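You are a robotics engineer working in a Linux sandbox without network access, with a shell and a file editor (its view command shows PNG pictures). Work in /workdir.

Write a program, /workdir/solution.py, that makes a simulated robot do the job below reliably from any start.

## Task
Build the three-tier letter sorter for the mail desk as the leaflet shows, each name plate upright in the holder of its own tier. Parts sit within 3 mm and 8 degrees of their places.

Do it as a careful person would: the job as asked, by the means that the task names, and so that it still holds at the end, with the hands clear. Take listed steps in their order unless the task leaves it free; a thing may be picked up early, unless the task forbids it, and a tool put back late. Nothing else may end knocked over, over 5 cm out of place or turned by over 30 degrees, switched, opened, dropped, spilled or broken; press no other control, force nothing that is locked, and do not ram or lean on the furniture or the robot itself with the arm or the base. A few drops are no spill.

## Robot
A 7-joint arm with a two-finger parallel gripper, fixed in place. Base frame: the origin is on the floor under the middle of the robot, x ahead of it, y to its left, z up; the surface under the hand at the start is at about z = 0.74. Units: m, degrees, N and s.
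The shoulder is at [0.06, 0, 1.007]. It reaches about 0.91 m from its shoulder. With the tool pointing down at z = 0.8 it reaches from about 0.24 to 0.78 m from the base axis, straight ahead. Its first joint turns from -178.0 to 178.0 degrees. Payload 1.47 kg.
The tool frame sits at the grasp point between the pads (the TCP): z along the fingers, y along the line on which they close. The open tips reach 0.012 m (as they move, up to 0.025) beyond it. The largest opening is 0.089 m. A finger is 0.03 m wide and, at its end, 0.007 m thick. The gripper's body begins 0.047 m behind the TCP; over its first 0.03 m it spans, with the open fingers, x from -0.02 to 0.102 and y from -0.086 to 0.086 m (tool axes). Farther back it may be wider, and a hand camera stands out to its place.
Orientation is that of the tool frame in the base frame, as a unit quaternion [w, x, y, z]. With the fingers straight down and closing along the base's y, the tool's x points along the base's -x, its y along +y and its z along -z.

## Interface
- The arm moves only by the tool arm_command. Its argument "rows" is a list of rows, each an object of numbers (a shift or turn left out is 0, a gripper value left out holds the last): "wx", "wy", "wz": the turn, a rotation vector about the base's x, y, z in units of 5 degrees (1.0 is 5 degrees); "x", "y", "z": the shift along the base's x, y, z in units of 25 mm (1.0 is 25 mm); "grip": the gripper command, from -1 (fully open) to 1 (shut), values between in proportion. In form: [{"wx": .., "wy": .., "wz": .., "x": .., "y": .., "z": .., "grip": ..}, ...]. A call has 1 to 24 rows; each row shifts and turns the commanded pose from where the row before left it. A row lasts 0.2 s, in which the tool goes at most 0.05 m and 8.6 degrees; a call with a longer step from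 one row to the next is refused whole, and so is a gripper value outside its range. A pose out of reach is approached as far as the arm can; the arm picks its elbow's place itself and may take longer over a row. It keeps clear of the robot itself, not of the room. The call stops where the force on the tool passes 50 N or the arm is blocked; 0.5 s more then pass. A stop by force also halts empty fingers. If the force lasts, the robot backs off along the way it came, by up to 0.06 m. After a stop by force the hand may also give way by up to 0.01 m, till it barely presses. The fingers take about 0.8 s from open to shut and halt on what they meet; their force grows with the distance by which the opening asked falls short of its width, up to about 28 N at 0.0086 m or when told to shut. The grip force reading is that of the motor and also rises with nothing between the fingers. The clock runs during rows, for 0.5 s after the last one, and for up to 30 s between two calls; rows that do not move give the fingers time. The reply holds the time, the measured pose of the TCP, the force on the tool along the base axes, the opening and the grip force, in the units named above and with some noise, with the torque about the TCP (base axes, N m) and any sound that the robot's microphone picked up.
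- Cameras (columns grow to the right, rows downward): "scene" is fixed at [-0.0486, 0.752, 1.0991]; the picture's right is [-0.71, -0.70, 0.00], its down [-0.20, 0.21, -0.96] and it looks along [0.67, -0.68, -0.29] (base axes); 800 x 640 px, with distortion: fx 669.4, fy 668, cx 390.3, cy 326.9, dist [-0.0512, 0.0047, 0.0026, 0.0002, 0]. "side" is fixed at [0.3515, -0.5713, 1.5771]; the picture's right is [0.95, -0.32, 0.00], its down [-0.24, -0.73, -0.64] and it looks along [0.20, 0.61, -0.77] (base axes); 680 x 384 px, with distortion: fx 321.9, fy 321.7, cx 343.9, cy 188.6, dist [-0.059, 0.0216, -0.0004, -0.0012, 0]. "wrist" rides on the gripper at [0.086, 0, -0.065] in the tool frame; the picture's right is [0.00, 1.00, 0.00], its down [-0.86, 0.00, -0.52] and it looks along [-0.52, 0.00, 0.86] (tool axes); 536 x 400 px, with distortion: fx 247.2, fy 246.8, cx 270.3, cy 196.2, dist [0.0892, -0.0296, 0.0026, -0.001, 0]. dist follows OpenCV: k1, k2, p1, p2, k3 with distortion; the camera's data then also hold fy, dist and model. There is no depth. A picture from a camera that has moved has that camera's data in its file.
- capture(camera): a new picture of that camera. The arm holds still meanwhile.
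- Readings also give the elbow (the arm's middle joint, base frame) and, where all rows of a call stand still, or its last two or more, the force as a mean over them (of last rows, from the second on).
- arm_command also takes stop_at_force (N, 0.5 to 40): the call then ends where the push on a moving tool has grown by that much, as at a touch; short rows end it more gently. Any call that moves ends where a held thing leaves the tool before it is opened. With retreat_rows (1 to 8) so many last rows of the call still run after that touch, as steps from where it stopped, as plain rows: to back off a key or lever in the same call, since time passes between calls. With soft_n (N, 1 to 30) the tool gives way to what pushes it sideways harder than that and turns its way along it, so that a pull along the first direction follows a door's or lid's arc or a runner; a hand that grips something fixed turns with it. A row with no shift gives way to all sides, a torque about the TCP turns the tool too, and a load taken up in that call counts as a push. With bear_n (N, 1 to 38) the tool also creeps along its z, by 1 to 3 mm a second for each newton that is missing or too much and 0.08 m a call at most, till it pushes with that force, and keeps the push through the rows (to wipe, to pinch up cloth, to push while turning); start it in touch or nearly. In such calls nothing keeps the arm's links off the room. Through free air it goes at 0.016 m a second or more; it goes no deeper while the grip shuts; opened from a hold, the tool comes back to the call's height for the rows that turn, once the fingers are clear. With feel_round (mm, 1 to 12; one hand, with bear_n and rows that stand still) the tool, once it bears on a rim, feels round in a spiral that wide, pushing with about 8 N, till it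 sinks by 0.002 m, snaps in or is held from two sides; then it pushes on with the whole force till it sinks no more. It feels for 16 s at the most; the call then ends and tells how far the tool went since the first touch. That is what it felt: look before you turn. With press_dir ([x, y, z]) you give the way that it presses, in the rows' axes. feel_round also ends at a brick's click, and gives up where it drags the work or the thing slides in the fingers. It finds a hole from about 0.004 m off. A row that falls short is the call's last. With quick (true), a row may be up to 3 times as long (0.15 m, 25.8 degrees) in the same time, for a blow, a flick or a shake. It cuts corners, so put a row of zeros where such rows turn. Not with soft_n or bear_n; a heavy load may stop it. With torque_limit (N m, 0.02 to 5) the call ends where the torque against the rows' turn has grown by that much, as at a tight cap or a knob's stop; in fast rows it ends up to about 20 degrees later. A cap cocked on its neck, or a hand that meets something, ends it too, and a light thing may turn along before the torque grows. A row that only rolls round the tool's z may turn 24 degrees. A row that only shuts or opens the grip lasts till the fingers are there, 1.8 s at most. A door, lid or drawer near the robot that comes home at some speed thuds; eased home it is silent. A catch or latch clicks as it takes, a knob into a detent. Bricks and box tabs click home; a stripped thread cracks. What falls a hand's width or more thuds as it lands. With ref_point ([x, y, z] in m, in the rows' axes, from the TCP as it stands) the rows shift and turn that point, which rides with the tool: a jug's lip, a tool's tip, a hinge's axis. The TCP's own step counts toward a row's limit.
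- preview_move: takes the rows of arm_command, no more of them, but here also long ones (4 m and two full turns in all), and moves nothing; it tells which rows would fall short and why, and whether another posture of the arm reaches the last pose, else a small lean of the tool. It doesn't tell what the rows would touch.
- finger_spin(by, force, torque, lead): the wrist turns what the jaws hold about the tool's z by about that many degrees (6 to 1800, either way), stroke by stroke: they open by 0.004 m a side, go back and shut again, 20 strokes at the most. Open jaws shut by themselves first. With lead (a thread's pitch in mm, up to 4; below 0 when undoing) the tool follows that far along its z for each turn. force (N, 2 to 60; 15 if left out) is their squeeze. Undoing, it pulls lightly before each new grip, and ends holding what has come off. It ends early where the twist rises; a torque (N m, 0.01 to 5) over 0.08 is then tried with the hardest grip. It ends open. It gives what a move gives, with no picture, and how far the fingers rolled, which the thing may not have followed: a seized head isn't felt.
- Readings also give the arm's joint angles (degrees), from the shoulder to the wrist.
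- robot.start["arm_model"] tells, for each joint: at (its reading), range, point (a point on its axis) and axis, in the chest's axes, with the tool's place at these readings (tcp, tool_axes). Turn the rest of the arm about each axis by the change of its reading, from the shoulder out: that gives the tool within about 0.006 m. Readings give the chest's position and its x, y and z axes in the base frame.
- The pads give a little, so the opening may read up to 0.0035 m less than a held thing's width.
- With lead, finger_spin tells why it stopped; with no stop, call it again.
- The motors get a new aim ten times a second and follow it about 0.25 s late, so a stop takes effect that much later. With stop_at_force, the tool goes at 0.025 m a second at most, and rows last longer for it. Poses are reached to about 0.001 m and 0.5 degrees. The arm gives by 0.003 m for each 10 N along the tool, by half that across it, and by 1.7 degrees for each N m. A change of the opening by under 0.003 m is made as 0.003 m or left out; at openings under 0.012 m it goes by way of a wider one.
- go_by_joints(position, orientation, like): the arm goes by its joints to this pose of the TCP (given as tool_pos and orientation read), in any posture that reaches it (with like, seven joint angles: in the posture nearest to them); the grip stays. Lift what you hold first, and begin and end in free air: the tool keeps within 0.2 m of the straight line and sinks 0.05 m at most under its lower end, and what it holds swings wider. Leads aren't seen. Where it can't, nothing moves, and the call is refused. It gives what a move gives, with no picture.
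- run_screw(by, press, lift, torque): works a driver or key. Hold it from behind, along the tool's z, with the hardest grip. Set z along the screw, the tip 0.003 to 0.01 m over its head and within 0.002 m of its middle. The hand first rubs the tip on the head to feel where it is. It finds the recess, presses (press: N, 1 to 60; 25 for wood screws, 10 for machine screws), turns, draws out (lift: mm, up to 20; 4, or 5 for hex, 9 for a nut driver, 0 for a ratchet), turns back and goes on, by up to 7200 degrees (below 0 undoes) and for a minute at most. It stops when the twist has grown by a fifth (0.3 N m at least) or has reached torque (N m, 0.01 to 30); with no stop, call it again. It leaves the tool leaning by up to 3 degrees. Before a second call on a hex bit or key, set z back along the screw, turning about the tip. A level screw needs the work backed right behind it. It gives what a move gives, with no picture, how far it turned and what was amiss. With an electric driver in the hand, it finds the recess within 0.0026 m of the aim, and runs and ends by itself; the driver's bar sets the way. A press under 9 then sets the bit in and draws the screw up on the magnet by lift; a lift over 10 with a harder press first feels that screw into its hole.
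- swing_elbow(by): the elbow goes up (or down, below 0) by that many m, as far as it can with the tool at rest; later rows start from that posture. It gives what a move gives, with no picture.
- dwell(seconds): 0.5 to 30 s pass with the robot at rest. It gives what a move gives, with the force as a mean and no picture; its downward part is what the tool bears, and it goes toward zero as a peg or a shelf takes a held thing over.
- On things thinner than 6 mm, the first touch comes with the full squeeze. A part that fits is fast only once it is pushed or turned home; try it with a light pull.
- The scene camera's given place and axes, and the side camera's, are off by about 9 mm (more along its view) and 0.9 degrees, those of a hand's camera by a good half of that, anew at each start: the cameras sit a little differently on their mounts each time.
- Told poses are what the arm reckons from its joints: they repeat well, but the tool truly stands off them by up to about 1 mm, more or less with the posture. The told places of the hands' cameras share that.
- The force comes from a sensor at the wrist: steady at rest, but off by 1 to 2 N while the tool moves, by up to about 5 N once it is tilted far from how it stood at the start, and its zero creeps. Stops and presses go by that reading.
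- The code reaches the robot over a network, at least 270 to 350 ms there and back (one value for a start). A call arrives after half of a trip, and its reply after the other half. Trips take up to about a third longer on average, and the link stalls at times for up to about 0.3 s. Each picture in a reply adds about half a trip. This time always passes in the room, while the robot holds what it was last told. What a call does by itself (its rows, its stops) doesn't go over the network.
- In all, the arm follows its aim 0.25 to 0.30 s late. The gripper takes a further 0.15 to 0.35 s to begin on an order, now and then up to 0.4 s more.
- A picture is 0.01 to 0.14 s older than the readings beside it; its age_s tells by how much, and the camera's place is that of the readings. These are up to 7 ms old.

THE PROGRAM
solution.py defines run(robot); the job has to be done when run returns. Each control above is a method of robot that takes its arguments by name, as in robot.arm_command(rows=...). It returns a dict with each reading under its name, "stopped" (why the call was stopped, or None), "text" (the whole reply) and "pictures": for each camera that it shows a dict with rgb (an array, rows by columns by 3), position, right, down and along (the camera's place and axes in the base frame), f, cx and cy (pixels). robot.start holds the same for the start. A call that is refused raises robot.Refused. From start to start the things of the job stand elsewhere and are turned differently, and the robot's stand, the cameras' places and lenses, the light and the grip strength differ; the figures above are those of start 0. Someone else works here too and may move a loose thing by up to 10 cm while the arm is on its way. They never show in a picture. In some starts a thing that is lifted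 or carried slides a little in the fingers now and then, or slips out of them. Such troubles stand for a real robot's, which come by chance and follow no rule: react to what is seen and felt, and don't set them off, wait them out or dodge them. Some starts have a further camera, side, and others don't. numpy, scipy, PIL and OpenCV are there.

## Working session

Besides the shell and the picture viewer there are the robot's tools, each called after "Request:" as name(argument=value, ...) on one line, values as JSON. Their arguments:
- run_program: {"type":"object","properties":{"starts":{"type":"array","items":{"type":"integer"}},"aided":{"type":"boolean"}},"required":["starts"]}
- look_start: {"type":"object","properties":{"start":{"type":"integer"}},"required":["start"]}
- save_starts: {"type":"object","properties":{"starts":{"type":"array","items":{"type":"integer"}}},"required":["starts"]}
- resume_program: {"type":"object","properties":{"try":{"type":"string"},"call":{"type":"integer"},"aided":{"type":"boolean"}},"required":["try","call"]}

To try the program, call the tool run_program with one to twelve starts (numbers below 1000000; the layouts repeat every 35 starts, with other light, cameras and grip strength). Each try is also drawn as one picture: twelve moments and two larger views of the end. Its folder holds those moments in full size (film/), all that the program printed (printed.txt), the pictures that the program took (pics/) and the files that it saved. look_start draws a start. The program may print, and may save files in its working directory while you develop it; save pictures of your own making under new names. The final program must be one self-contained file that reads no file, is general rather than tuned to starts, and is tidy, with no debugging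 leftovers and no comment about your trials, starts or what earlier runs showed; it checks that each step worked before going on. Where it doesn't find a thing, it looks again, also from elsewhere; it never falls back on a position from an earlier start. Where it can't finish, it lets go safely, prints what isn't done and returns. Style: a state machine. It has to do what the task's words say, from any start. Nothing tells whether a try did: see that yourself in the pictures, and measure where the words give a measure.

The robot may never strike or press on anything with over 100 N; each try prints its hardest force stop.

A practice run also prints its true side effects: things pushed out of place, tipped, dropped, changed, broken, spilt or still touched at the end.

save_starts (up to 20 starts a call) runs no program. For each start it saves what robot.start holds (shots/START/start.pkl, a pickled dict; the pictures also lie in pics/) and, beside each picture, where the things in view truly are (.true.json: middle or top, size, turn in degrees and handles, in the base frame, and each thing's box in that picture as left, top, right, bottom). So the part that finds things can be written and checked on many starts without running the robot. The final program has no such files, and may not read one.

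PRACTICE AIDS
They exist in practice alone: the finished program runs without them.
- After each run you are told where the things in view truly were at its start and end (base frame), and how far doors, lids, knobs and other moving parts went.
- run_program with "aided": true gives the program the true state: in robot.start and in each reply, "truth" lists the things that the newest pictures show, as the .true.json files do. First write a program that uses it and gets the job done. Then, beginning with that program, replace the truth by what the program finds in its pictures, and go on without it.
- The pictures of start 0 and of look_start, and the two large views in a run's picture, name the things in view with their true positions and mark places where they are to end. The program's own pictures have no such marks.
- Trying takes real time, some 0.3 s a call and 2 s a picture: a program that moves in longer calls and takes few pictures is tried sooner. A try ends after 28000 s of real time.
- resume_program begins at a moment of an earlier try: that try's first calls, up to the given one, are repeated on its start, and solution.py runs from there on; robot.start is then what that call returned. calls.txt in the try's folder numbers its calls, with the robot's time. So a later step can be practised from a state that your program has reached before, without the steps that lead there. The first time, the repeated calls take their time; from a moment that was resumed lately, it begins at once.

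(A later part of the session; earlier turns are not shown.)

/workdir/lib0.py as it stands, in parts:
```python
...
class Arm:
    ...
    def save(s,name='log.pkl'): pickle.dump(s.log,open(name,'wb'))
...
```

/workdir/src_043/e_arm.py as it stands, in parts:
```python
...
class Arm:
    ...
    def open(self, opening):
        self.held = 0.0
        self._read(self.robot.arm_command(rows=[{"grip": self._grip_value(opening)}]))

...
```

```bash
cd /workdir && cat src/f_kit.py
```

```text
# ---------------------------------------------------------------- the kit and the leaflet

@dataclass(eq=False)
class Kind:
    """How parts of one kind look and how they are handled."""
    shape: Shape
    stored: Shape       # together with what it stands in on the board
    fallen: Shape
    sketch: np.ndarray
    face: np.ndarray    # points that show its colour
    width: float        # between the pads
    opening: float      # of the fingers before the grasp
    depth: float        # how far it goes into its seat
    chamfer: float      # how far it goes in before it is guided
    lever: float        # from the grip to the farthest pin or hole
    pace: float         # where it may meet its seat
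    grips: list         # where the pads take it when it is upright, x toward the camera
    pitches: tuple      # leans of the hand that still give a sound grip
    pinches: list       # (middle, closing axis, width) in millimetres, for when it has fallen over
    righting: list      # (place along its z axis, width) in millimetres, to stand it up from lying flat
    spots: list         # in millimetres, where fingertips may press on it to draw it along
    symmetries: list
    rests: np.ndarray   # which of its directions point up when it rests on level ground
    tumble: tuple       # after a fall: its usual turn about x, and the scatter of its turns about x, y and z
    play: np.ndarray    # how loosely its place in the fingers is known, in the tool's frame
    convincing: float   # the least support of a fit that shows it to be there
    certain: float      # the least support of a fit that shows it to be in its seat


HALF_TURNS = [turn(z=yaw) for yaw in (0, 180)]
ALL_ROUND = [turn(z=yaw) for yaw in range(0, 360, 30)]

PLATES = Kind(
    PLATE, STANDING_PLATE, PLATE, PLATE.sketch(60), face=grid(x=span(0.024, 0.012), z=(-0.003, 0.012))[:, :3],
    width=3 * MM, opening=20 * MM, depth=9 * MM, chamfer=2 * MM, lever=0.03, pace=0.6 * MM,
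    grips=[shift(z=13 * MM) @ yaw for yaw in HALF_TURNS], pitches=(0, 10, -10),
    pinches=([((0, 0, z), X, 60) for z in (0, 9, -9)] + [((x, 0, 0), Z, 30) for x in (0, 20, -20)]
             + [((x, 0, z), Y, 3) for x in (0, 22, -22) for z in (8, -8)]),
    righting=[(9, 60)], spots=[(x, 0, z) for x in (0, 20, -20) for z in (0, 9, -9)],
    symmetries=HALF_TURNS, rests=np.array([Y, -Y]), tumble=(90, 45, 35, 180),
    play=spread(0.2, 0.4, 0.2, 0.1, 0.2, 0.05), convincing=0.5, certain=0.58)
RISERS = Kind(
    RISER, STORED_RISER, lying_riser_shape(), riser_sketch(), face=grid(z=span(0.028, 0.014))[:, :3],
    width=15 * MM, opening=35 * MM, depth=16 * MM, chamfer=4 * MM, lever=0.04, pace=1.5 * MM,
    grips=[shift(z=6 * MM) @ yaw for yaw in ALL_ROUND], pitches=(0, 10, 20, 30),
    pinches=[((0, 0, z), X, 15) for z in (0, 10, -10)] + [((0, 0, 0), Z, 72)],
    righting=[(6, 15)], spots=[(0, 0, z) for z in (0, 10, -10)],
    symmetries=[yaw @ turn(x=flip) for yaw in ALL_ROUND for flip in (0, 180)],
    rests=np.array([Z, -Z] + [turn(z=yaw)[0, :3] for yaw in range(0, 360, 2)]),
    tumble=(90, 30, 0, 180), play=spread(0.5, 0.6, 0.5, 0.2, 0.5, 0.01), convincing=0.45, certain=0.5)
HOOPS = Kind(
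    HOOP, STORED_HOOP, HOOP.gleaming(), HOOP.gleaming().sketch(60), face=grid(x=span(0.06, 0.03), z=(0.059,))[:, :3],
    width=8 * MM, opening=30 * MM, depth=16 * MM, chamfer=4 * MM, lever=0.09, pace=1.5 * MM,
    grips=[shift(z=57 * MM) @ yaw for yaw in HALF_TURNS], pitches=(0, 10, -10),
    pinches=[((x, 0, 59), None, 8) for x in (0, 15, -15, 30, -30)],
    righting=[], spots=[(x, 0, 59) for x in (0, 30, -30, 60, -60)] + [(x, 0, z) for x in (85, -85) for z in (18, 38)],
    symmetries=HALF_TURNS, rests=np.array([turn(x=tilt)[2, :3] for tilt in (95, -95)]),
    tumble=(75, 40, 8, 25), play=spread(0.5, 0.6, 0.5, 2, 0.5, 0.3), convincing=0.45, certain=0.66)
TIERS = Kind(
    TRAY, TRAY, TRAY, tray_sketch(), face=grid(x=span(0.1, 0.05), y=span(0.07, 0.035), z=(FLOOR_Z,))[:, :3],
    width=3 * MM, opening=26 * MM, depth=16 * MM, chamfer=4 * MM, lever=0.12, pace=1.5 * MM,
    grips=[shift(y=y * MM, z=21 * MM) @ yaw for y in (84.5, -84.5) for yaw in HALF_TURNS], pitches=(0, 10, -10),
    pinches=[], righting=[], spots=[], symmetries=[np.eye(4)], rests=np.array([Z]), tumble=(0, 14, 10, 12),
    play=spread(1, 0.6, 1, 3, 2, 0.5), convincing=0.52, certain=0.6)
KINDS = {"plate": PLATES, "riser": RISERS, "hoop": HOOPS, "tier": TIERS}


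@dataclass(eq=False)
class Part:
    name: str
    pose: np.ndarray
    shape: Shape        # as it looks where it is; a tier's includes the small parts put into it
    home: np.ndarray    # where the kit had it
    placed: bool = False

    @property
    def kind(self):
        return KINDS[self.name.split()[-1]]

    @property
    def colour(self):
        return self.name.split()[0] if " " in self.name else "steel"

    @property
    def hull(self):
        return apply(self.pose, self.shape.hull)


@dataclass(eq=False)
class Step:
    name: str           # of the part to put in
    tier: str           # that takes it
    seat: np.ndarray    # in that tier's frame
    push: float = 10    # the hardest that the part is pushed, in newtons
    done: bool = False

    def __str__(self):
        return f"{self.name} onto the {self.tier}"


def leaflet_steps():
    """A plate's holder overhangs the risers, so a firm push on it would tip an upper tier."""
    steps = []
    for tier, plate, above in (("black", "red", "blue"), ("blue", "yellow", "white"), ("white", "green", None)):
        tier = f"{tier} tier"
        steps.append(Step(f"{plate} plate", tier, shift(-125.2 * MM, 0, 19 * MM) @ turn(z=90), 4 if steps else 7))
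        if above:
            steps += [Step("riser", tier, shift(x * MM, y * MM, 60 * MM)) for x, y in BOSSES]
            steps.append(Step(f"{above} tier", tier, shift(z=80 * MM)))
        else:
            steps += [Step("hoop", tier, shift(0, y * MM, 24 * MM)) for y in (94, -94)]
    return steps


# ---------------------------------------------------------------- grips

PAD_CENTRE = 14 * MM    # beyond the TCP
SKIM = 0.4 * MM         # between the fingertips and the floor on which a fallen part lies
PLAY = 12 * MM          # by which the fingers open wider than a fallen part


@dataclass
class Grip:
    hold: np.ndarray        # the tool's pose in the part's frame
    width: float
    opening: float
    cost: float
    ready: bool = True      # the part can go into its seat in this grip
    grounded: bool = False  # the fingertips reach down to the floor


def upright_grips(kind):
    return [Grip(place @ hand_pose((0, 0, 0), 0, pitch) @ shift(z=-PAD_CENTRE), kind.width, kind.opening,
                 cost=abs(pitch) / 4) for place, pitch in itertools.product(kind.grips, kind.pitches)]


def laid_flat(kind, pose, floor):
    return frame_at((*pose[:2, 3], floor + kind.width / 2), Z, pose[:3, 2])


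def righting_grips(kind):
    """Slanting grips on a part that is laid flat; a quarter turn of the hand then stands it upright."""
    grips, flips = [], [symmetry for symmetry in kind.symmetries if symmetry[1, 1] > 0.99]
    for flip, (z, width), pitch in itertools.product(flips, np.multiply(kind.righting, MM), (-30, -38)):
        lower_corner = flip @ hand_pose((0, SKIM - kind.width / 2, z), 90, pitch)
        grips.append(Grip(lower_corner @ shift(15 * MM, 0, -tip_reach(width)), width, width + PLAY, 0, grounded=True))
    return grips


def pinches(part):
    """Ways to get hold of a part that lies anyhow, good only for carrying it to a better place."""
    grips, floor = [], part.hull[:, 2].min() + SKIM
    stances = ((0, 0), (0, 10), (0, -10), (12, 12), (-12, -12), (25, 14), (-25, -14))
    for middle, axis, width in part.kind.pinches:
        across = unit(np.cross(part.pose[:3, 0], Z)) if axis is None else part.pose[:3, :3] @ axis
        slope = abs(across[2])
        if slope > min(0.7, 12 / width):
            continue
        across[2] *= slope > min(0.3, 4.5 / width)
        centre, width = apply(part.pose, np.multiply(middle, MM)), width * MM
        off_centre = np.linalg.norm(np.subtract(middle, part.kind.pinches[0][0]))
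        for sign, (pitch, aside), askance in itertools.product((1, -1), stances, (0, 3, -3)):
            pose = frame_at(centre, sign * across, -Z) @ turn(y=pitch) @ shift(aside * MM, askance * MM)
            pose = pose @ shift(z=8 * MM - tip_reach(width))
            short = max(0, floor - apply(pose, fingertips(width))[:, 2].min())
            cost = 100 + abs(aside) + abs(pitch) + 8 * abs(askance) + off_centre / 2 + width / (4 * MM) + 30 * slope
            grips.append(Grip(inv(part.pose) @ shift(z=short) @ pose, width, width + PLAY, cost,
                              ready=False, grounded=short > 0))
    return grips


def pressing_places(part):
    """Tool poses in which shut fingertips rest on a fallen part."""
    for spot, yaw, aside in itertools.product(part.kind.spots, range(0, 360, 90), (0, 8, -8, 12, -12)):
        above = hand_pose(apply(part.pose, np.multiply(spot, MM)), heading(part.pose[:3, 2]) + yaw) @ shift(aside * MM)
        hull = apply(inv(above), part.hull)
        yield above @ shift(z=hull[(abs(hull[:, :2]) < (15 * MM, 7 * MM)).all(1), 2].min() - tip_reach(0))


def dragging_ways(part):
    """Shifts by which a fallen part may be drawn along; a riser would only roll if drawn sideways."""
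    yaws = np.add((-10, 0, 10, 170, 180, 190) if part.kind is RISERS else range(0, 360, 45), heading(part.pose[:3, 2]))
    return [shift(*(length * turn(z=yaw)[:3, 0])) for yaw in yaws for length in (0.025, 0.045)]


def floor_places(part, hold, tier):
    """Tool poses that lay a held plate or riser on a tier's floor, as flat as a modest lean of the hand allows."""
    axes = (hand_pose((0, 0, 0), 0) @ inv(hold))[:3, :3].T
    upper_side = square_to(Z, axes[2]) if part.kind is RISERS else axes[1] * np.copysign(1, axes[1, 2])
    lean = min(np.arccos(np.clip(upper_side[2], -1, 1)), np.radians(35))
    hand = twist(np.r_[0, 0, 0, lean * unit(np.cross(upper_side, Z))]) @ hand_pose((0, 0, 0), 0)
    for yaw in ALL_ROUND:
        pose = yaw @ hand @ inv(hold)
        place = tier.pose[:3, 3] - 0.03 * square_to(pose[:3, 2], Z) - pose[:3, 3]
        place[2] = tier.pose[2, 3] + FLOOR_Z - apply(pose, part.shape.hull)[:, 2].min()
        yield shift(*place) @ pose @ hold


def hanging_places(hold, tier):
    """Tool poses that lay a hoop's bar across a rear corner of a tier, where its legs can swing down outside."""
    bar = frame_at((0, 0, 0.059), np.cross(-hold[:3, 2], X), square_to(-hold[:3, 2], X))
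    for side, half_turn in itertools.product((1, -1), HALF_TURNS):
        chord = tier.pose @ shift(0.0765, 0.0425 * side, 0.044) @ turn(z=-45 * side)
        pose = chord @ half_turn @ inv(bar)
        if side * chord[:3, 1] @ pose[:3, 2] < 0.2:
            yield pose @ hold


# ---------------------------------------------------------------- the room

class Room:
    """A map of the heights of all that stands on the table."""
    CELL, CORNER, SIZE = 2 * MM, np.array([0.0, -0.75]), (500, 825)

    def __init__(self, heights=None):
        self.heights = np.full(self.SIZE, TABLE_Z, np.float32) if heights is None else heights
        self._widened = {0: self.heights}

    def _cells(self, points):
        cells = np.clip((points[..., :2] - self.CORNER) // self.CELL, 0, np.array(self.SIZE) - 1).astype(int)
        return cells[..., 0], cells[..., 1]

    def _widen(self, margin):
        """The map with all things grown by a margin; one below zero takes thin things away instead."""
        if margin not in self._widened:
            disc = cv2.getStructuringElement(cv2.MORPH_ELLIPSE, (2 * round(abs(margin) / self.CELL) + 1,) * 2)
            self._widened[margin] = (cv2.dilate(self.heights, disc) if margin > 0
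                                     else cv2.erode(self._widen(4 * MM), disc))
        return self._widened[margin]

    def plus(self, *clouds):
        heights = self.heights.copy()
        for points in clouds:
            np.maximum.at(heights, self._cells(points), points[:, 2].astype(np.float32))
        return Room(heights)

    def intrusion(self, points, margin):
        """How far each point lies under the top of anything within `margin` of it."""
        return self._widen(margin)[self._cells(points)] - points[..., 2]

    def ground(self, points):
        """Heights under the points of what is broad enough to lie on."""
        return self._widen(-10 * MM)[self._cells(points)]

    def engulfs(self, points, margin=0):
        """Whether a thing made of these points would stick in something else."""
        return (self.intrusion(points, margin) > 5 * MM).mean() > 0.2

    def strain(self, pose, opening):
        """How ill a tool pose suits the arm and the room; at some hundreds it cannot be used."""
        points = apply(pose, hand_shape(round(opening, 3)).hull)
        crowding = sum(weight * np.maximum(self.intrusion(points, margin), 0).sum()
                       for margin, weight in ((8 * MM, 300), (20 * MM, 10), (40 * MM, 1)))
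        fingers = hand_shape(round(opening, 3), with_body=False).hull
        fingers = apply(pose, fingers[fingers[:, 2] > tip_reach(opening) - 0.048])
        blocking = sum(share * np.interp(self.intrusion(fingers, margin).max() / MM, (2, 10, 40), (0, 100, 400))
                       for margin, share in ((0, 1.2), (2 * MM, 0.4)))
        winding = abs(wrist_turn(pose))
        return (crowding + blocking + max(arm_strain(pose), arm_strain(shift(z=0.06) @ pose))
                + winding / 90 + (max(0, winding - 135) / 3) ** 2)


# ---------------------------------------------------------------- finding a part that may lie anyhow

def agreement(views, edge_maps, part, poses, room):
    """How well edges and colours agree with a part at each of many poses; rough, and blind to what hides what."""
    points, tangents, offsets, weights = np.hsplit(part.kind.sketch.astype(np.float32), (3, 6, 7))
    face, scores = part.kind.face.astype(np.float32), []
    for chunk in np.array_split(poses.astype(np.float32), len(poses) // 4000 + 1):
        total = 0
        for view, edges in zip(views, edge_maps):
            to_camera = inv(view.pose).astype(np.float32) @ chunk
            axes, origin = to_camera[:, :3, :3].transpose(0, 2, 1), to_camera[:, None, :3, 3]
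            local, along = points @ axes + origin, tangents @ axes
            normals = unit(along[..., 1::-1] * local[..., 2:] - local[..., 1::-1] * along[..., 2:])
            normals[..., 0] *= -1
            local[..., :2] += normals * offsets
            total += np.clip((sample(edges, view.pixels(local)) * doubled(normals) * weights).sum(2), -0.7, 0.7).mean(1)
            colours = sample(view.image, view.pixels(face @ axes + origin))
            total += {PLATES: 1, TIERS: 0.4}.get(part.kind, 0.1) * tint(colours, part.colour).mean(1)
        scores.append(total / len(views) - misplacement(part.kind, chunk, room))
    return np.concatenate(scores)


def scattered_poses(part, centre, scatter, room, random):
    """Poses in which a part may have come to rest; a fifth of them stand as it last did."""
    count, kind = 10000, part.kind
    askew = np.where(random.random(count) < 0.6, random.uniform(0.3, 1.5, count), 0)
    angles = random.normal(0, kind.tumble[1:], (count, 3)) * np.c_[askew, askew, np.ones(count)]
    angles += (kind.tumble[0], 0, yaw_of(part.pose))
    angles[:, 2] += 180 * random.integers(0, min(2, len(kind.symmetries)), count)
    poses = np.tile(part.pose, (count, 1, 1))
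    poses[:, :2, 3] = centre[:2] + random.normal(0, scatter, (count, 2)) * random.uniform(0.3, 1, (count, 1))
    fallen, pushed = poses[count // 5:], poses[:count // 5]
    swivels = Rotation.from_rotvec(random.normal(0, 0.17, (len(pushed), 1)) * Z)
    pushed[:, :3, :3] = swivels.as_matrix() @ part.pose[:3, :3]
    fallen[:, :3, :3] = Rotation.from_euler("xyz", angles[count // 5:], True).as_matrix()
    fallen[:, :2, 3] -= fallen[:, :2, :3] @ kind.shape.hull.mean(0)
    points = few_points(kind, fallen)
    on_ground = (room.ground(points) - points[..., 2]).max(1) + random.exponential(3 * MM, len(fallen))
    fallen[:, 2, 3] += np.where(askew[count // 5:] > 1.1, room.intrusion(points, 4 * MM).max(1), on_ground)
    return poses


def few_points(kind, poses):
    """Points spread over a part, for each of many poses."""
    points = kind.shape.hull[np.linspace(0, len(kind.shape.hull) - 1, 40).astype(int)].astype(np.float32)
    return points @ poses[..., :3, :3].swapaxes(-1, -2) + poses[..., None, :3, 3]


def misplacement(kind, poses, room):
    """A penalty for poses in which a part would stick in the ground or hover over it."""
    points = few_points(kind, poses)
    sunk, hovering = (room.ground(points) - points[..., 2]).max(-1), -room.intrusion(points, 8 * MM).max(-1)
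    return 20 * np.maximum(np.maximum(sunk - 2 * MM, hovering - 10 * MM), 0)


def likely_poses(views, part, centre, scatter, room, known):
    """Tries many poses at random and improves the best of them in ever finer steps."""
    random, kind = np.random.default_rng(0), part.kind
    strange = [view.strange_edges(known) for view in views]
    poses = np.concatenate([scattered_poses(part, centre, scatter, room, random) for _ in range(20)])
    coarse = 2 if kind is TIERS else 1
    scores = agreement(views, [widen(edges, 3 * coarse) for edges in strange], part, poses, room)
    middle, variances = shift(*kind.shape.hull.mean(0)), kind.shape.hull.var(0)
    levers = 1.5 * np.sqrt(variances.sum() - variances + 1e-4)
    for keep, tries, step, blur in ((2000, 20, 4 * coarse, 3 * coarse), (1500, 20, 3 * coarse, 2 * coarse),
                                    (800, 30, 3, 2), (250, 40, 2, 2), (80, 60, 1.3, 1.2), (60, 60, 0.8, 1.2)):
        twists = random.normal(0, step * MM, (keep * tries, 6)) / np.r_[1, 1, 1, levers]
        twists[::tries] = 0
        poses = np.repeat(poses[np.argsort(-scores)[:keep]], tries, 0) @ middle @ twist(twists) @ inv(middle)
        scores = agreement(views, [widen(edges, blur) for edges in strange], part, poses, room)
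        best = np.arange(keep) * tries + scores.reshape(keep, tries).argmax(1)
        poses, scores = poses[best], scores[best]
    return distinct([Fit(*pair, 1) for pair in zip(poses, scores)], 0, 0.22, 6 * MM)[:8]


def at_rest(kind, pose, floor):
    """The nearest pose in which a part lies or stands by itself on a level floor."""
    up = pose[:3, :3] @ kind.rests[(kind.rests @ pose[2, :3]).argmax()]
    middle = shift(*apply(pose, kind.shape.hull.mean(0)))
    pose = middle @ twist(np.r_[0, 0, 0, np.arccos(min(up[2], 1)) * unit(np.cross(up, Z))]) @ inv(middle) @ pose
    return shift(z=floor - apply(pose, kind.shape.hull)[:, 2].min()) @ pose


def fit_loose(views, kind, rough, room, screens):
    """Refines a rough pose.  Resting flat is likelier than leaning, and is preferred where it fits about as well."""
    floor, options = np.median(room.ground(few_points(kind, rough))), []
    nudges = grid(span(0.008, 0.001), span(0.008, 0.001))
    for shape in dict.fromkeys((kind.shape, kind.fallen)):
        result = fit(views, shape, rough, spread(3, 3, 3, 5, 5, 5), screens)
        options.append((result.support - 0.06, result))
        for guess in (at_rest(kind, result.pose, height) for height in {floor, max(floor, BOARD_Z)}):
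            result = locate(views, shape, guess, spread(3, 3, 0.3, 0.1, 0.1, 4), nudges, screens,
                            frame=inv(guess) @ shift(*guess[:3, 3]))
            options.append((result.support, result))
    return max(options, key=lambda option: option[0] - misplacement(kind, option[1].pose, room))[1]


def has_colour(views, part, pose):
    if part.kind is TIERS:
        return any(tray_colour(view, pose) == part.colour for view in views)
    return tint_at(views, part.colour, apply(pose, part.kind.face)[None]).mean() > 0.35


def lettering_is_up(views, pose, screens):
    """The lettering runs nearer to a plate's top edge than to its bottom edge."""
    face = grid(x=span(0.02, 0.001), z=span(0.011, 0.001))[:, :3]
    moment = 0
    for view in views:
        points = apply(pose, face)
        strokes = abs(np.diff(view.colours(points).mean(1).reshape(41, -1), axis=0))
        shown = view.shows(points, screens).reshape(41, -1)
        facing = abs(unit(view.pose[:3, 3] - pose[:3, 3]) @ pose[:3, 1])
        moment += facing * ((strokes * (shown[1:] & shown[:-1])) @ span(0.011, 0.001)).sum()
    return moment > 0


def right_way_up(views, kind, pose, seats, screens):
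    """Picks among the poses that give a part the same outline."""
    if kind is RISERS:
        axis = pose[:3, 2] * np.copysign(1, pose[2, 2])
        return frame_at(pose[:3, 3], square_to(Z + 0.01 * X, axis), axis)
    if kind is PLATES:
        slotted = lean_of(pose) < 25 and any(gap(pose, seat) < 0.01 for seat in seats)
        return pose if (is_upright(pose) if slotted else lettering_is_up(views, pose, screens)) else pose @ turn(y=180)
    return pose


def fit_in_seat(views, kind, seat, screens):
    return locate(views, kind.shape, seat, spread(1, 1, 3, 2, 2, 1), grid(z=np.arange(17) * MM), screens)


def find_loose(views, part, centre, scatter, room, others, seats):
    """The pose of a part near `centre` or in one of the `seats`, or None."""
    kind, known = part.kind, [(other.shape, other.pose) for other in others]
    screens = [(other.shape, other.pose) for other in others if other.kind is TIERS]
    fits = [fit_in_seat(views, kind, seat, screens) for seat in seats]
    if kind is RISERS:
        floors = np.unique(room.ground(centre + grid(span(0.04, 0.04), span(0.04, 0.04))[:, :3]).round(3))
        for floor in {BOARD_Z, *floors}:
            fits += [result for place in find_posts(views, RISER, floor + 36 * MM, centre, 0.06, screens, 2)
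                     if (result := fit(views, RISER, place, UPRIGHT, screens)).support > 0.6]
    fits = distinct(fits, 130, 0.55, 0)
    for rough in likely_poses(views, part, centre, scatter, room, known):
        result = fit_loose(views, kind, rough.pose, room, screens)
        if min(rough.support, 0.4) + result.support > 0.9:
            fits.append(result)
    fits = [result for result in distinct(fits, 100, 0.5, 0) if has_colour(views, part, result.pose)
            and (any(gap(result.pose, seat) < 0.017 for seat in seats)
                 or not room.engulfs(apply(result.pose, kind.shape.hull), 2 * MM))]
    return right_way_up(views, kind, fits[0].pose, seats, screens) if fits else None
```

```bash
cd /workdir && python -c "
from PIL import Image, ImageDraw
names='214 216 225 227 229 246 248 250 259 273 275 277'.split()
W=Image.new('RGB',(536*3,400*4))
for i,n in enumerate(names):
    im=Image.open(f'runs/044_start217/pics/{n}_wrist.png').convert('RGB'); ImageDraw.Draw(im).text((5,5),n,fill=(255,255,0)); W.paste(im,(536*(i%3),400*(i//3)))
W.save('/tmp/m217.png')"
```

```text
(no output)
```

View /tmp/m217.png

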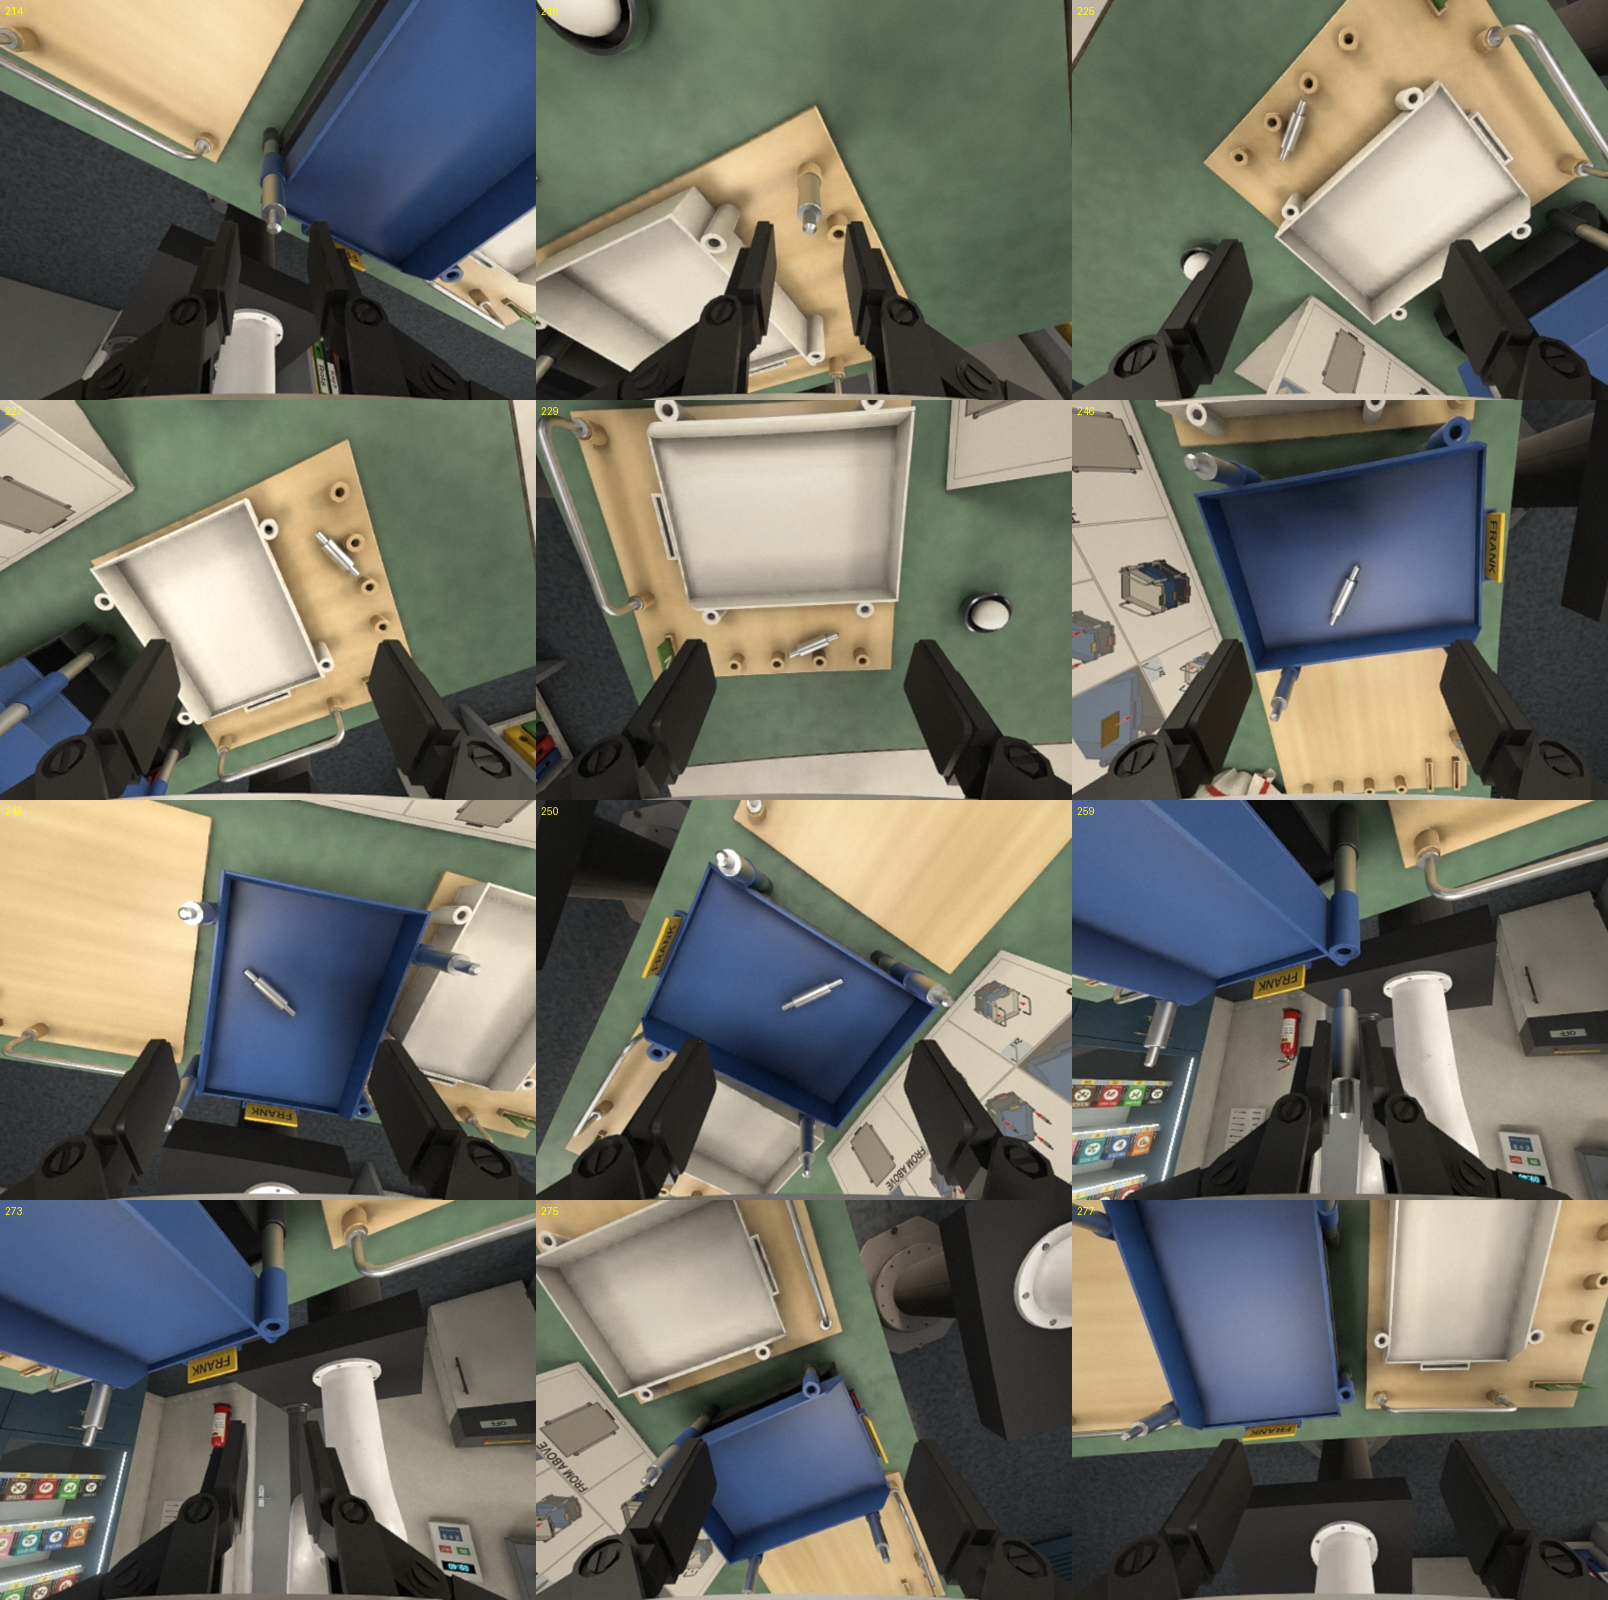

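```bash
cd /workdir && ./mk.sh && cat src/e_arm.py
```

```text
# ---------------------------------------------------------------- the arm

SHOULDER = np.array([0.06, 0.0, 1.007])
UPPER_ARM, FOREARM = 0.298, 0.351
FOREARM_KINK = 12.7     # between its axis and the line from elbow to wrist
HAND_LENGTH, WRIST_OFFSET = 0.247, 0.076    # from the TCP to the wrist, along the tool and across it
FULL_OPENING = 0.0888
FAST, STEADY, SLOW, CREEP = 45 * MM, 20 * MM, 4 * MM, 1.2 * MM  # the way gone in one row


def bearing(position):
    return np.degrees(np.arctan2(position[1] - SHOULDER[1], position[0] - SHOULDER[0]))


def wrist_turn(pose):
    """Turn of the hand from the middle of the last joint's range."""
    return wrap(yaw_of(pose) - bearing(pose[:3, 3]))


def arm_strain(pose):
    """How near a pose takes the arm to the ends of its reach, or the hand into line with the forearm."""
    axis = pose[:3, 2]
    flange = pose[:3, 3] - HAND_LENGTH * axis - SHOULDER
    wrist = flange - WRIST_OFFSET * square_to(flange - 0.15 * Z, axis)
    distance = np.linalg.norm(wrist)
    cosine = np.clip((FOREARM ** 2 + distance ** 2 - UPPER_ARM ** 2) / (2 * FOREARM * distance), -1, 1)
    droop = np.degrees(np.arccos(cosine) - np.arcsin(wrist[2] / distance)) + FOREARM_KINK
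    _, aside, up = axis @ (turn(z=heading(wrist)) @ turn(y=droop))[:3, :3]
    beyond_comfort = max(0, distance - 0.61, 0.16 - distance)
    return (beyond_comfort / (3 * MM)) ** 2 + 600 * max(0, 0.42 - np.hypot(aside, min(up, 0)))


def blend(start, goal, share):
    """A pose between two others, on a way that neither winds the wrist past its ends nor flips it over."""
    position = start[:3, 3] + share * (goal[:3, 3] - start[:3, 3])
    swing = wrist_turn(goal) - wrist_turn(start)
    first, last = (untwist(inv(hand_pose(pose[:3, 3], yaw_of(pose))) @ pose) for pose in (start, goal))
    lean = first + share * (last - first)
    if angle_of(lean) > 15:
        midway = 4 * share * (1 - share)
        lean *= 1 - midway * min(1, abs(swing) / 90) * (1 - 15 / angle_of(lean))
    return hand_pose(position, bearing(position) + wrist_turn(start) + share * swing) @ twist(lean)


def way_between(start, goal):
    """Shift and rotation vector along the base's axes."""
    return np.r_[goal[:3, 3] - start[:3, 3], untwist(goal @ inv(start))[3:]]


def angle_of(way):
    return np.degrees(np.linalg.norm(way[3:]))


def moved(pose, way):
    result = twist(np.r_[0, 0, 0, way[3:]]) @ pose
    result[:3, 3] = pose[:3, 3] + way[:3]
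    return result


class Dropped(Exception):
    """The held part has left the fingers."""


class Arm:
    """Moves the tool through poses and keeps its latest readings."""

    def __init__(self, robot):
        self.robot = robot
        self.reply = robot.start
        self.camera = HandCamera(robot.start)
        self.held = 0.0     # the width of what the fingers hold

    @property
    def pose(self):
        return tool_pose(self.reply)

    @property
    def height(self):
        return self.reply["tool_pos"][2]

    @property
    def opening(self):
        return self.reply["grip_width"]

    @property
    def flipped(self):
        """Whether the wrist has rolled over, so that it bends the wrong way."""
        return self.reply["joint angles"][5] < 0

    @property
    def wound_up(self):
        """Whether the elbow has swung far aside or the wrist has rolled far round."""
        _, _, swing, _, roll, _, _ = self.reply["joint angles"]
        return abs(swing) > (60 if self.held else 35) or abs(roll) > 130 or self.flipped

    @property
    def force(self):
        return np.array(self.reply["ft_force"])

    def _read(self, reply):
        self.reply = reply
        if self.held and (self.opening < 0.4 * self.held or "left the tool" in (reply["stopped"] or "")):
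            self.held = 0.0
            raise Dropped

    def look(self):
        return View(self.camera, self.robot.capture(camera="wrist")["pictures"]["wrist"], self.reply)

    def move(self, *legs, opening=None, touch=None, bearing_down=None):
        """Runs (pose, pace) legs in straight lines.  True unless something stopped the tool."""
        rows, aims = [], [self.pose]
        for goal, pace in legs:
            way = way_between(aims[-1], goal)
            length = max(np.linalg.norm(way[:3]) / pace, angle_of(way) / min(8.4, 300 * pace))
            count = max(1, int(np.ceil(length - 1e-6)))
            values = np.r_[way[:3] / 0.025, np.degrees(way[3:]) / 5] / count
            for _ in range(count):
                rows.append(dict(zip(("x", "y", "z", "wx", "wy", "wz"), values.tolist())))
                aims.append(moved(aims[-1], way / count))
        if opening is not None:
            rows[0]["grip"] = self._grip_value(opening)
        options = {name: force for name, force in (("stop_at_force", touch), ("bear_n", bearing_down)) if force}
        for first in range(0, len(rows), 24):
            self._read(self.robot.arm_command(rows=rows[first:first + 24], **options))
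            short = np.linalg.norm(aims[min(first + 24, len(rows))][:3, 3] - self.pose[:3, 3])
            if self.reply["stopped"] or short > 8 * MM:
                return False
        return True

    def rise(self, *stages, **options):
        """Goes straight up or down through (height over the present pose, pace) stages."""
        return self.move(*((shift(z=height) @ self.pose, pace) for height, pace in stages), **options)

    def align(self, goal, lever, tolerance):
        """Takes up what the joints fall short by, till points `lever` from the tool are in place.

        Short steps overshoot, since the joints stick and slip, so each is asked for only in part.
        """
        for _ in range(3):
            way = way_between(self.pose, goal)
            off, turned = np.linalg.norm(way[:2]), lever * np.linalg.norm(way[3:])
            if max(off, turned) < tolerance:
                break
            way[:2] *= max(0.5, 1 - 0.4 * MM / max(off, 0.1 * MM))
            way[2] *= abs(way[2]) > MM
            way[3:] *= 0.7 * (turned > tolerance)
            self.move((moved(self.pose, way), SLOW), (moved(self.pose, way), SLOW))

    def wobble(self, drop, radius, touch):
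        """Goes down in small circles, which lets a pin slide over a chamfer where it would stick."""
        count = max(12, int(drop / (0.3 * MM)))
        legs = []
        for row in range(1, count + 1):
            swing, angle = radius * min(1, row / 2, (count - row) / 2), row * np.pi / 3
            legs.append((shift(swing * np.cos(angle), swing * np.sin(angle), -drop * row / count) @ self.pose, SLOW))
        return self.move(*legs, touch=touch)

    def shut(self, width):
        """True if the fingers have met a thing of that width."""
        self._read(self.robot.arm_command(rows=[{"grip": 1.0}]))
        self.held = width if abs(self.opening - width) < 1.5 * MM + 0.05 * width else 0.0
        return self.held > 0

    def open(self, opening):
        self.held = 0.0
        self._read(self.robot.arm_command(rows=[{"grip": self._grip_value(opening)}]))

    def wait(self, seconds):
        self._read(self.robot.dwell(seconds=seconds))

    @staticmethod
    def _grip_value(opening):
        return float(np.clip(1 - 2 * opening / FULL_OPENING, -1, 1))

    def _repose(self, goal, posture):
        x, y, z, w = Rotation.from_matrix(goal[:3, :3]).as_quat().tolist()
        with contextlib.suppress(self.robot.Refused):
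            self._read(self.robot.go_by_joints(position=goal[:3, 3].tolist(), orientation=[w, x, y, z],
                                               like=[float(angle) for angle in posture]))

    def straighten(self, goal):
        """Goes to a pose in free air with the elbow over the arm, where reach and wrist range are largest."""
        self._repose(goal, (bearing(goal[:3, 3]), 10, 0, 105, 0, 70, -wrist_turn(goal)))

    def unflip(self):
        """Brings the hand nearly in line with the forearm, where the wrist can roll over without swinging it."""
        *upper_joints, roll, bend, spin = self.reply["joint angles"]
        wrist = turn(z=-spin) @ shift(-WRIST_OFFSET, 0, -HAND_LENGTH)
        goal = self.pose @ wrist @ turn(y=bend + 8) @ inv(wrist)
        self._repose(goal, (*upper_joints, roll, -8, spin))
        self._repose(goal, (*upper_joints, wrap(roll + 180), 8, wrap(spin + 180)))
```

Request:
run_program(starts=[217], aided=true)

```text
start 217: the program ran to its end; ended at 1732 s after 462 calls; force stops 0; side effects: sorter mid is still touched; picture: runs/045_start217/film.png
truly, at the start (base frame, m): black letter tier middle [0.483, 0.075, 0.76], turned -88.0 degrees; blue letter tier middle [0.527, 0.314, 0.768], turned -90.0 degrees; tier riser middle [0.455, 0.488, 0.786], turned -90.0 degrees; tier riser middle [0.51, 0.488, 0.786], turned -90.0 degrees; tier riser middle [0.565, 0.488, 0.786], turned -90.0 degrees; tier riser middle [0.62, 0.488, 0.786], turned -90.0 degrees; carrying hoop middle [0.358, 0.31, 0.781], turned 0.0 degrees; red name plate middle [0.358, 0.478, 0.763], turned -90.0 degrees; yellow name plate middle [0.403, 0.478, 0.763], turned -90.0 degrees; white letter tier middle [0.529, -0.17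, 0.768], turned -93.0 degrees; tier riser middle [0.448, -0.341, 0.786], turned -93.0 degrees; tier riser middle [0.503, -0.343, 0.786], turned -93.0 degrees; tier riser middle [0.558, -0.346, 0.786], turned -93.0 degrees; tier riser middle [0.613, -0.349, 0.786], turned -93.0 degrees; carrying hoop middle [0.36, -0.158, 0.781], turned -3.0 degrees; green name plate middle [0.369, -0.327, 0.763], turned -93.0 degrees
truly, at the end (base frame, m): black letter tier middle [0.471, -0.154, 0.76], turned -86.0 degrees; blue letter tier middle [0.142, 0.013, 0.163], turned -84.0 degrees; tier riser middle [0.554, -0.054, 0.8], turned -75.0 degrees; tier riser middle [0.567, -0.241, 0.8], turned -120.0 degrees; tier riser middle [0.385, -0.066, 0.8], turned -139.0 degrees; tier riser middle [0.398, -0.253, 0.8], turned -179.0 degrees; carrying hoop middle [0.358, 0.31, 0.781], turned 0.0 degrees; red name plate middle [0.351, -0.162, 0.759], turned -86.0 degrees; yellow name plate middle [0.403, 0.478, 0.763], turned -90.0 degrees; white letter tier middle [0.53, -0.361, 0.768], turned -86.0 degrees; tier riser middle [0.471, -0.541, 0.786], turned -86.0 degrees; tier riser middle [0.526, -0.537, 0.786], turned -86.0 degrees; tier riser middle [0.58, -0.533, 0.786], turned -86.0 degrees; tier riser middle [0.635, -0.53, 0.786], turned -86.0 degrees; carrying hoop middle [0.362, -0.37, 0.781], turned 4.0 degrees; green name plate middle [0.39, -0.536, 0.763], turned -86.0 degrees
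Setback: the red plate has slipped out of the fingers.
Setback: the black tier is not where it was.
Setback: the blue tier has slipped out of the fingers.
Setback: the black tier is not where it was.
Setback: the blue tier has slipped out of the fingers.
Stopped: the blue tier was not found again. Not done: blue tier onto the black tier; yellow plate onto the blue tier; riser onto the blue tier; riser onto the blue tier; riser onto the blue tier; riser onto the blue tier; white tier onto the blue tier; green plate onto the white tier; hoop onto the white tier; hoop onto the white tier.
```

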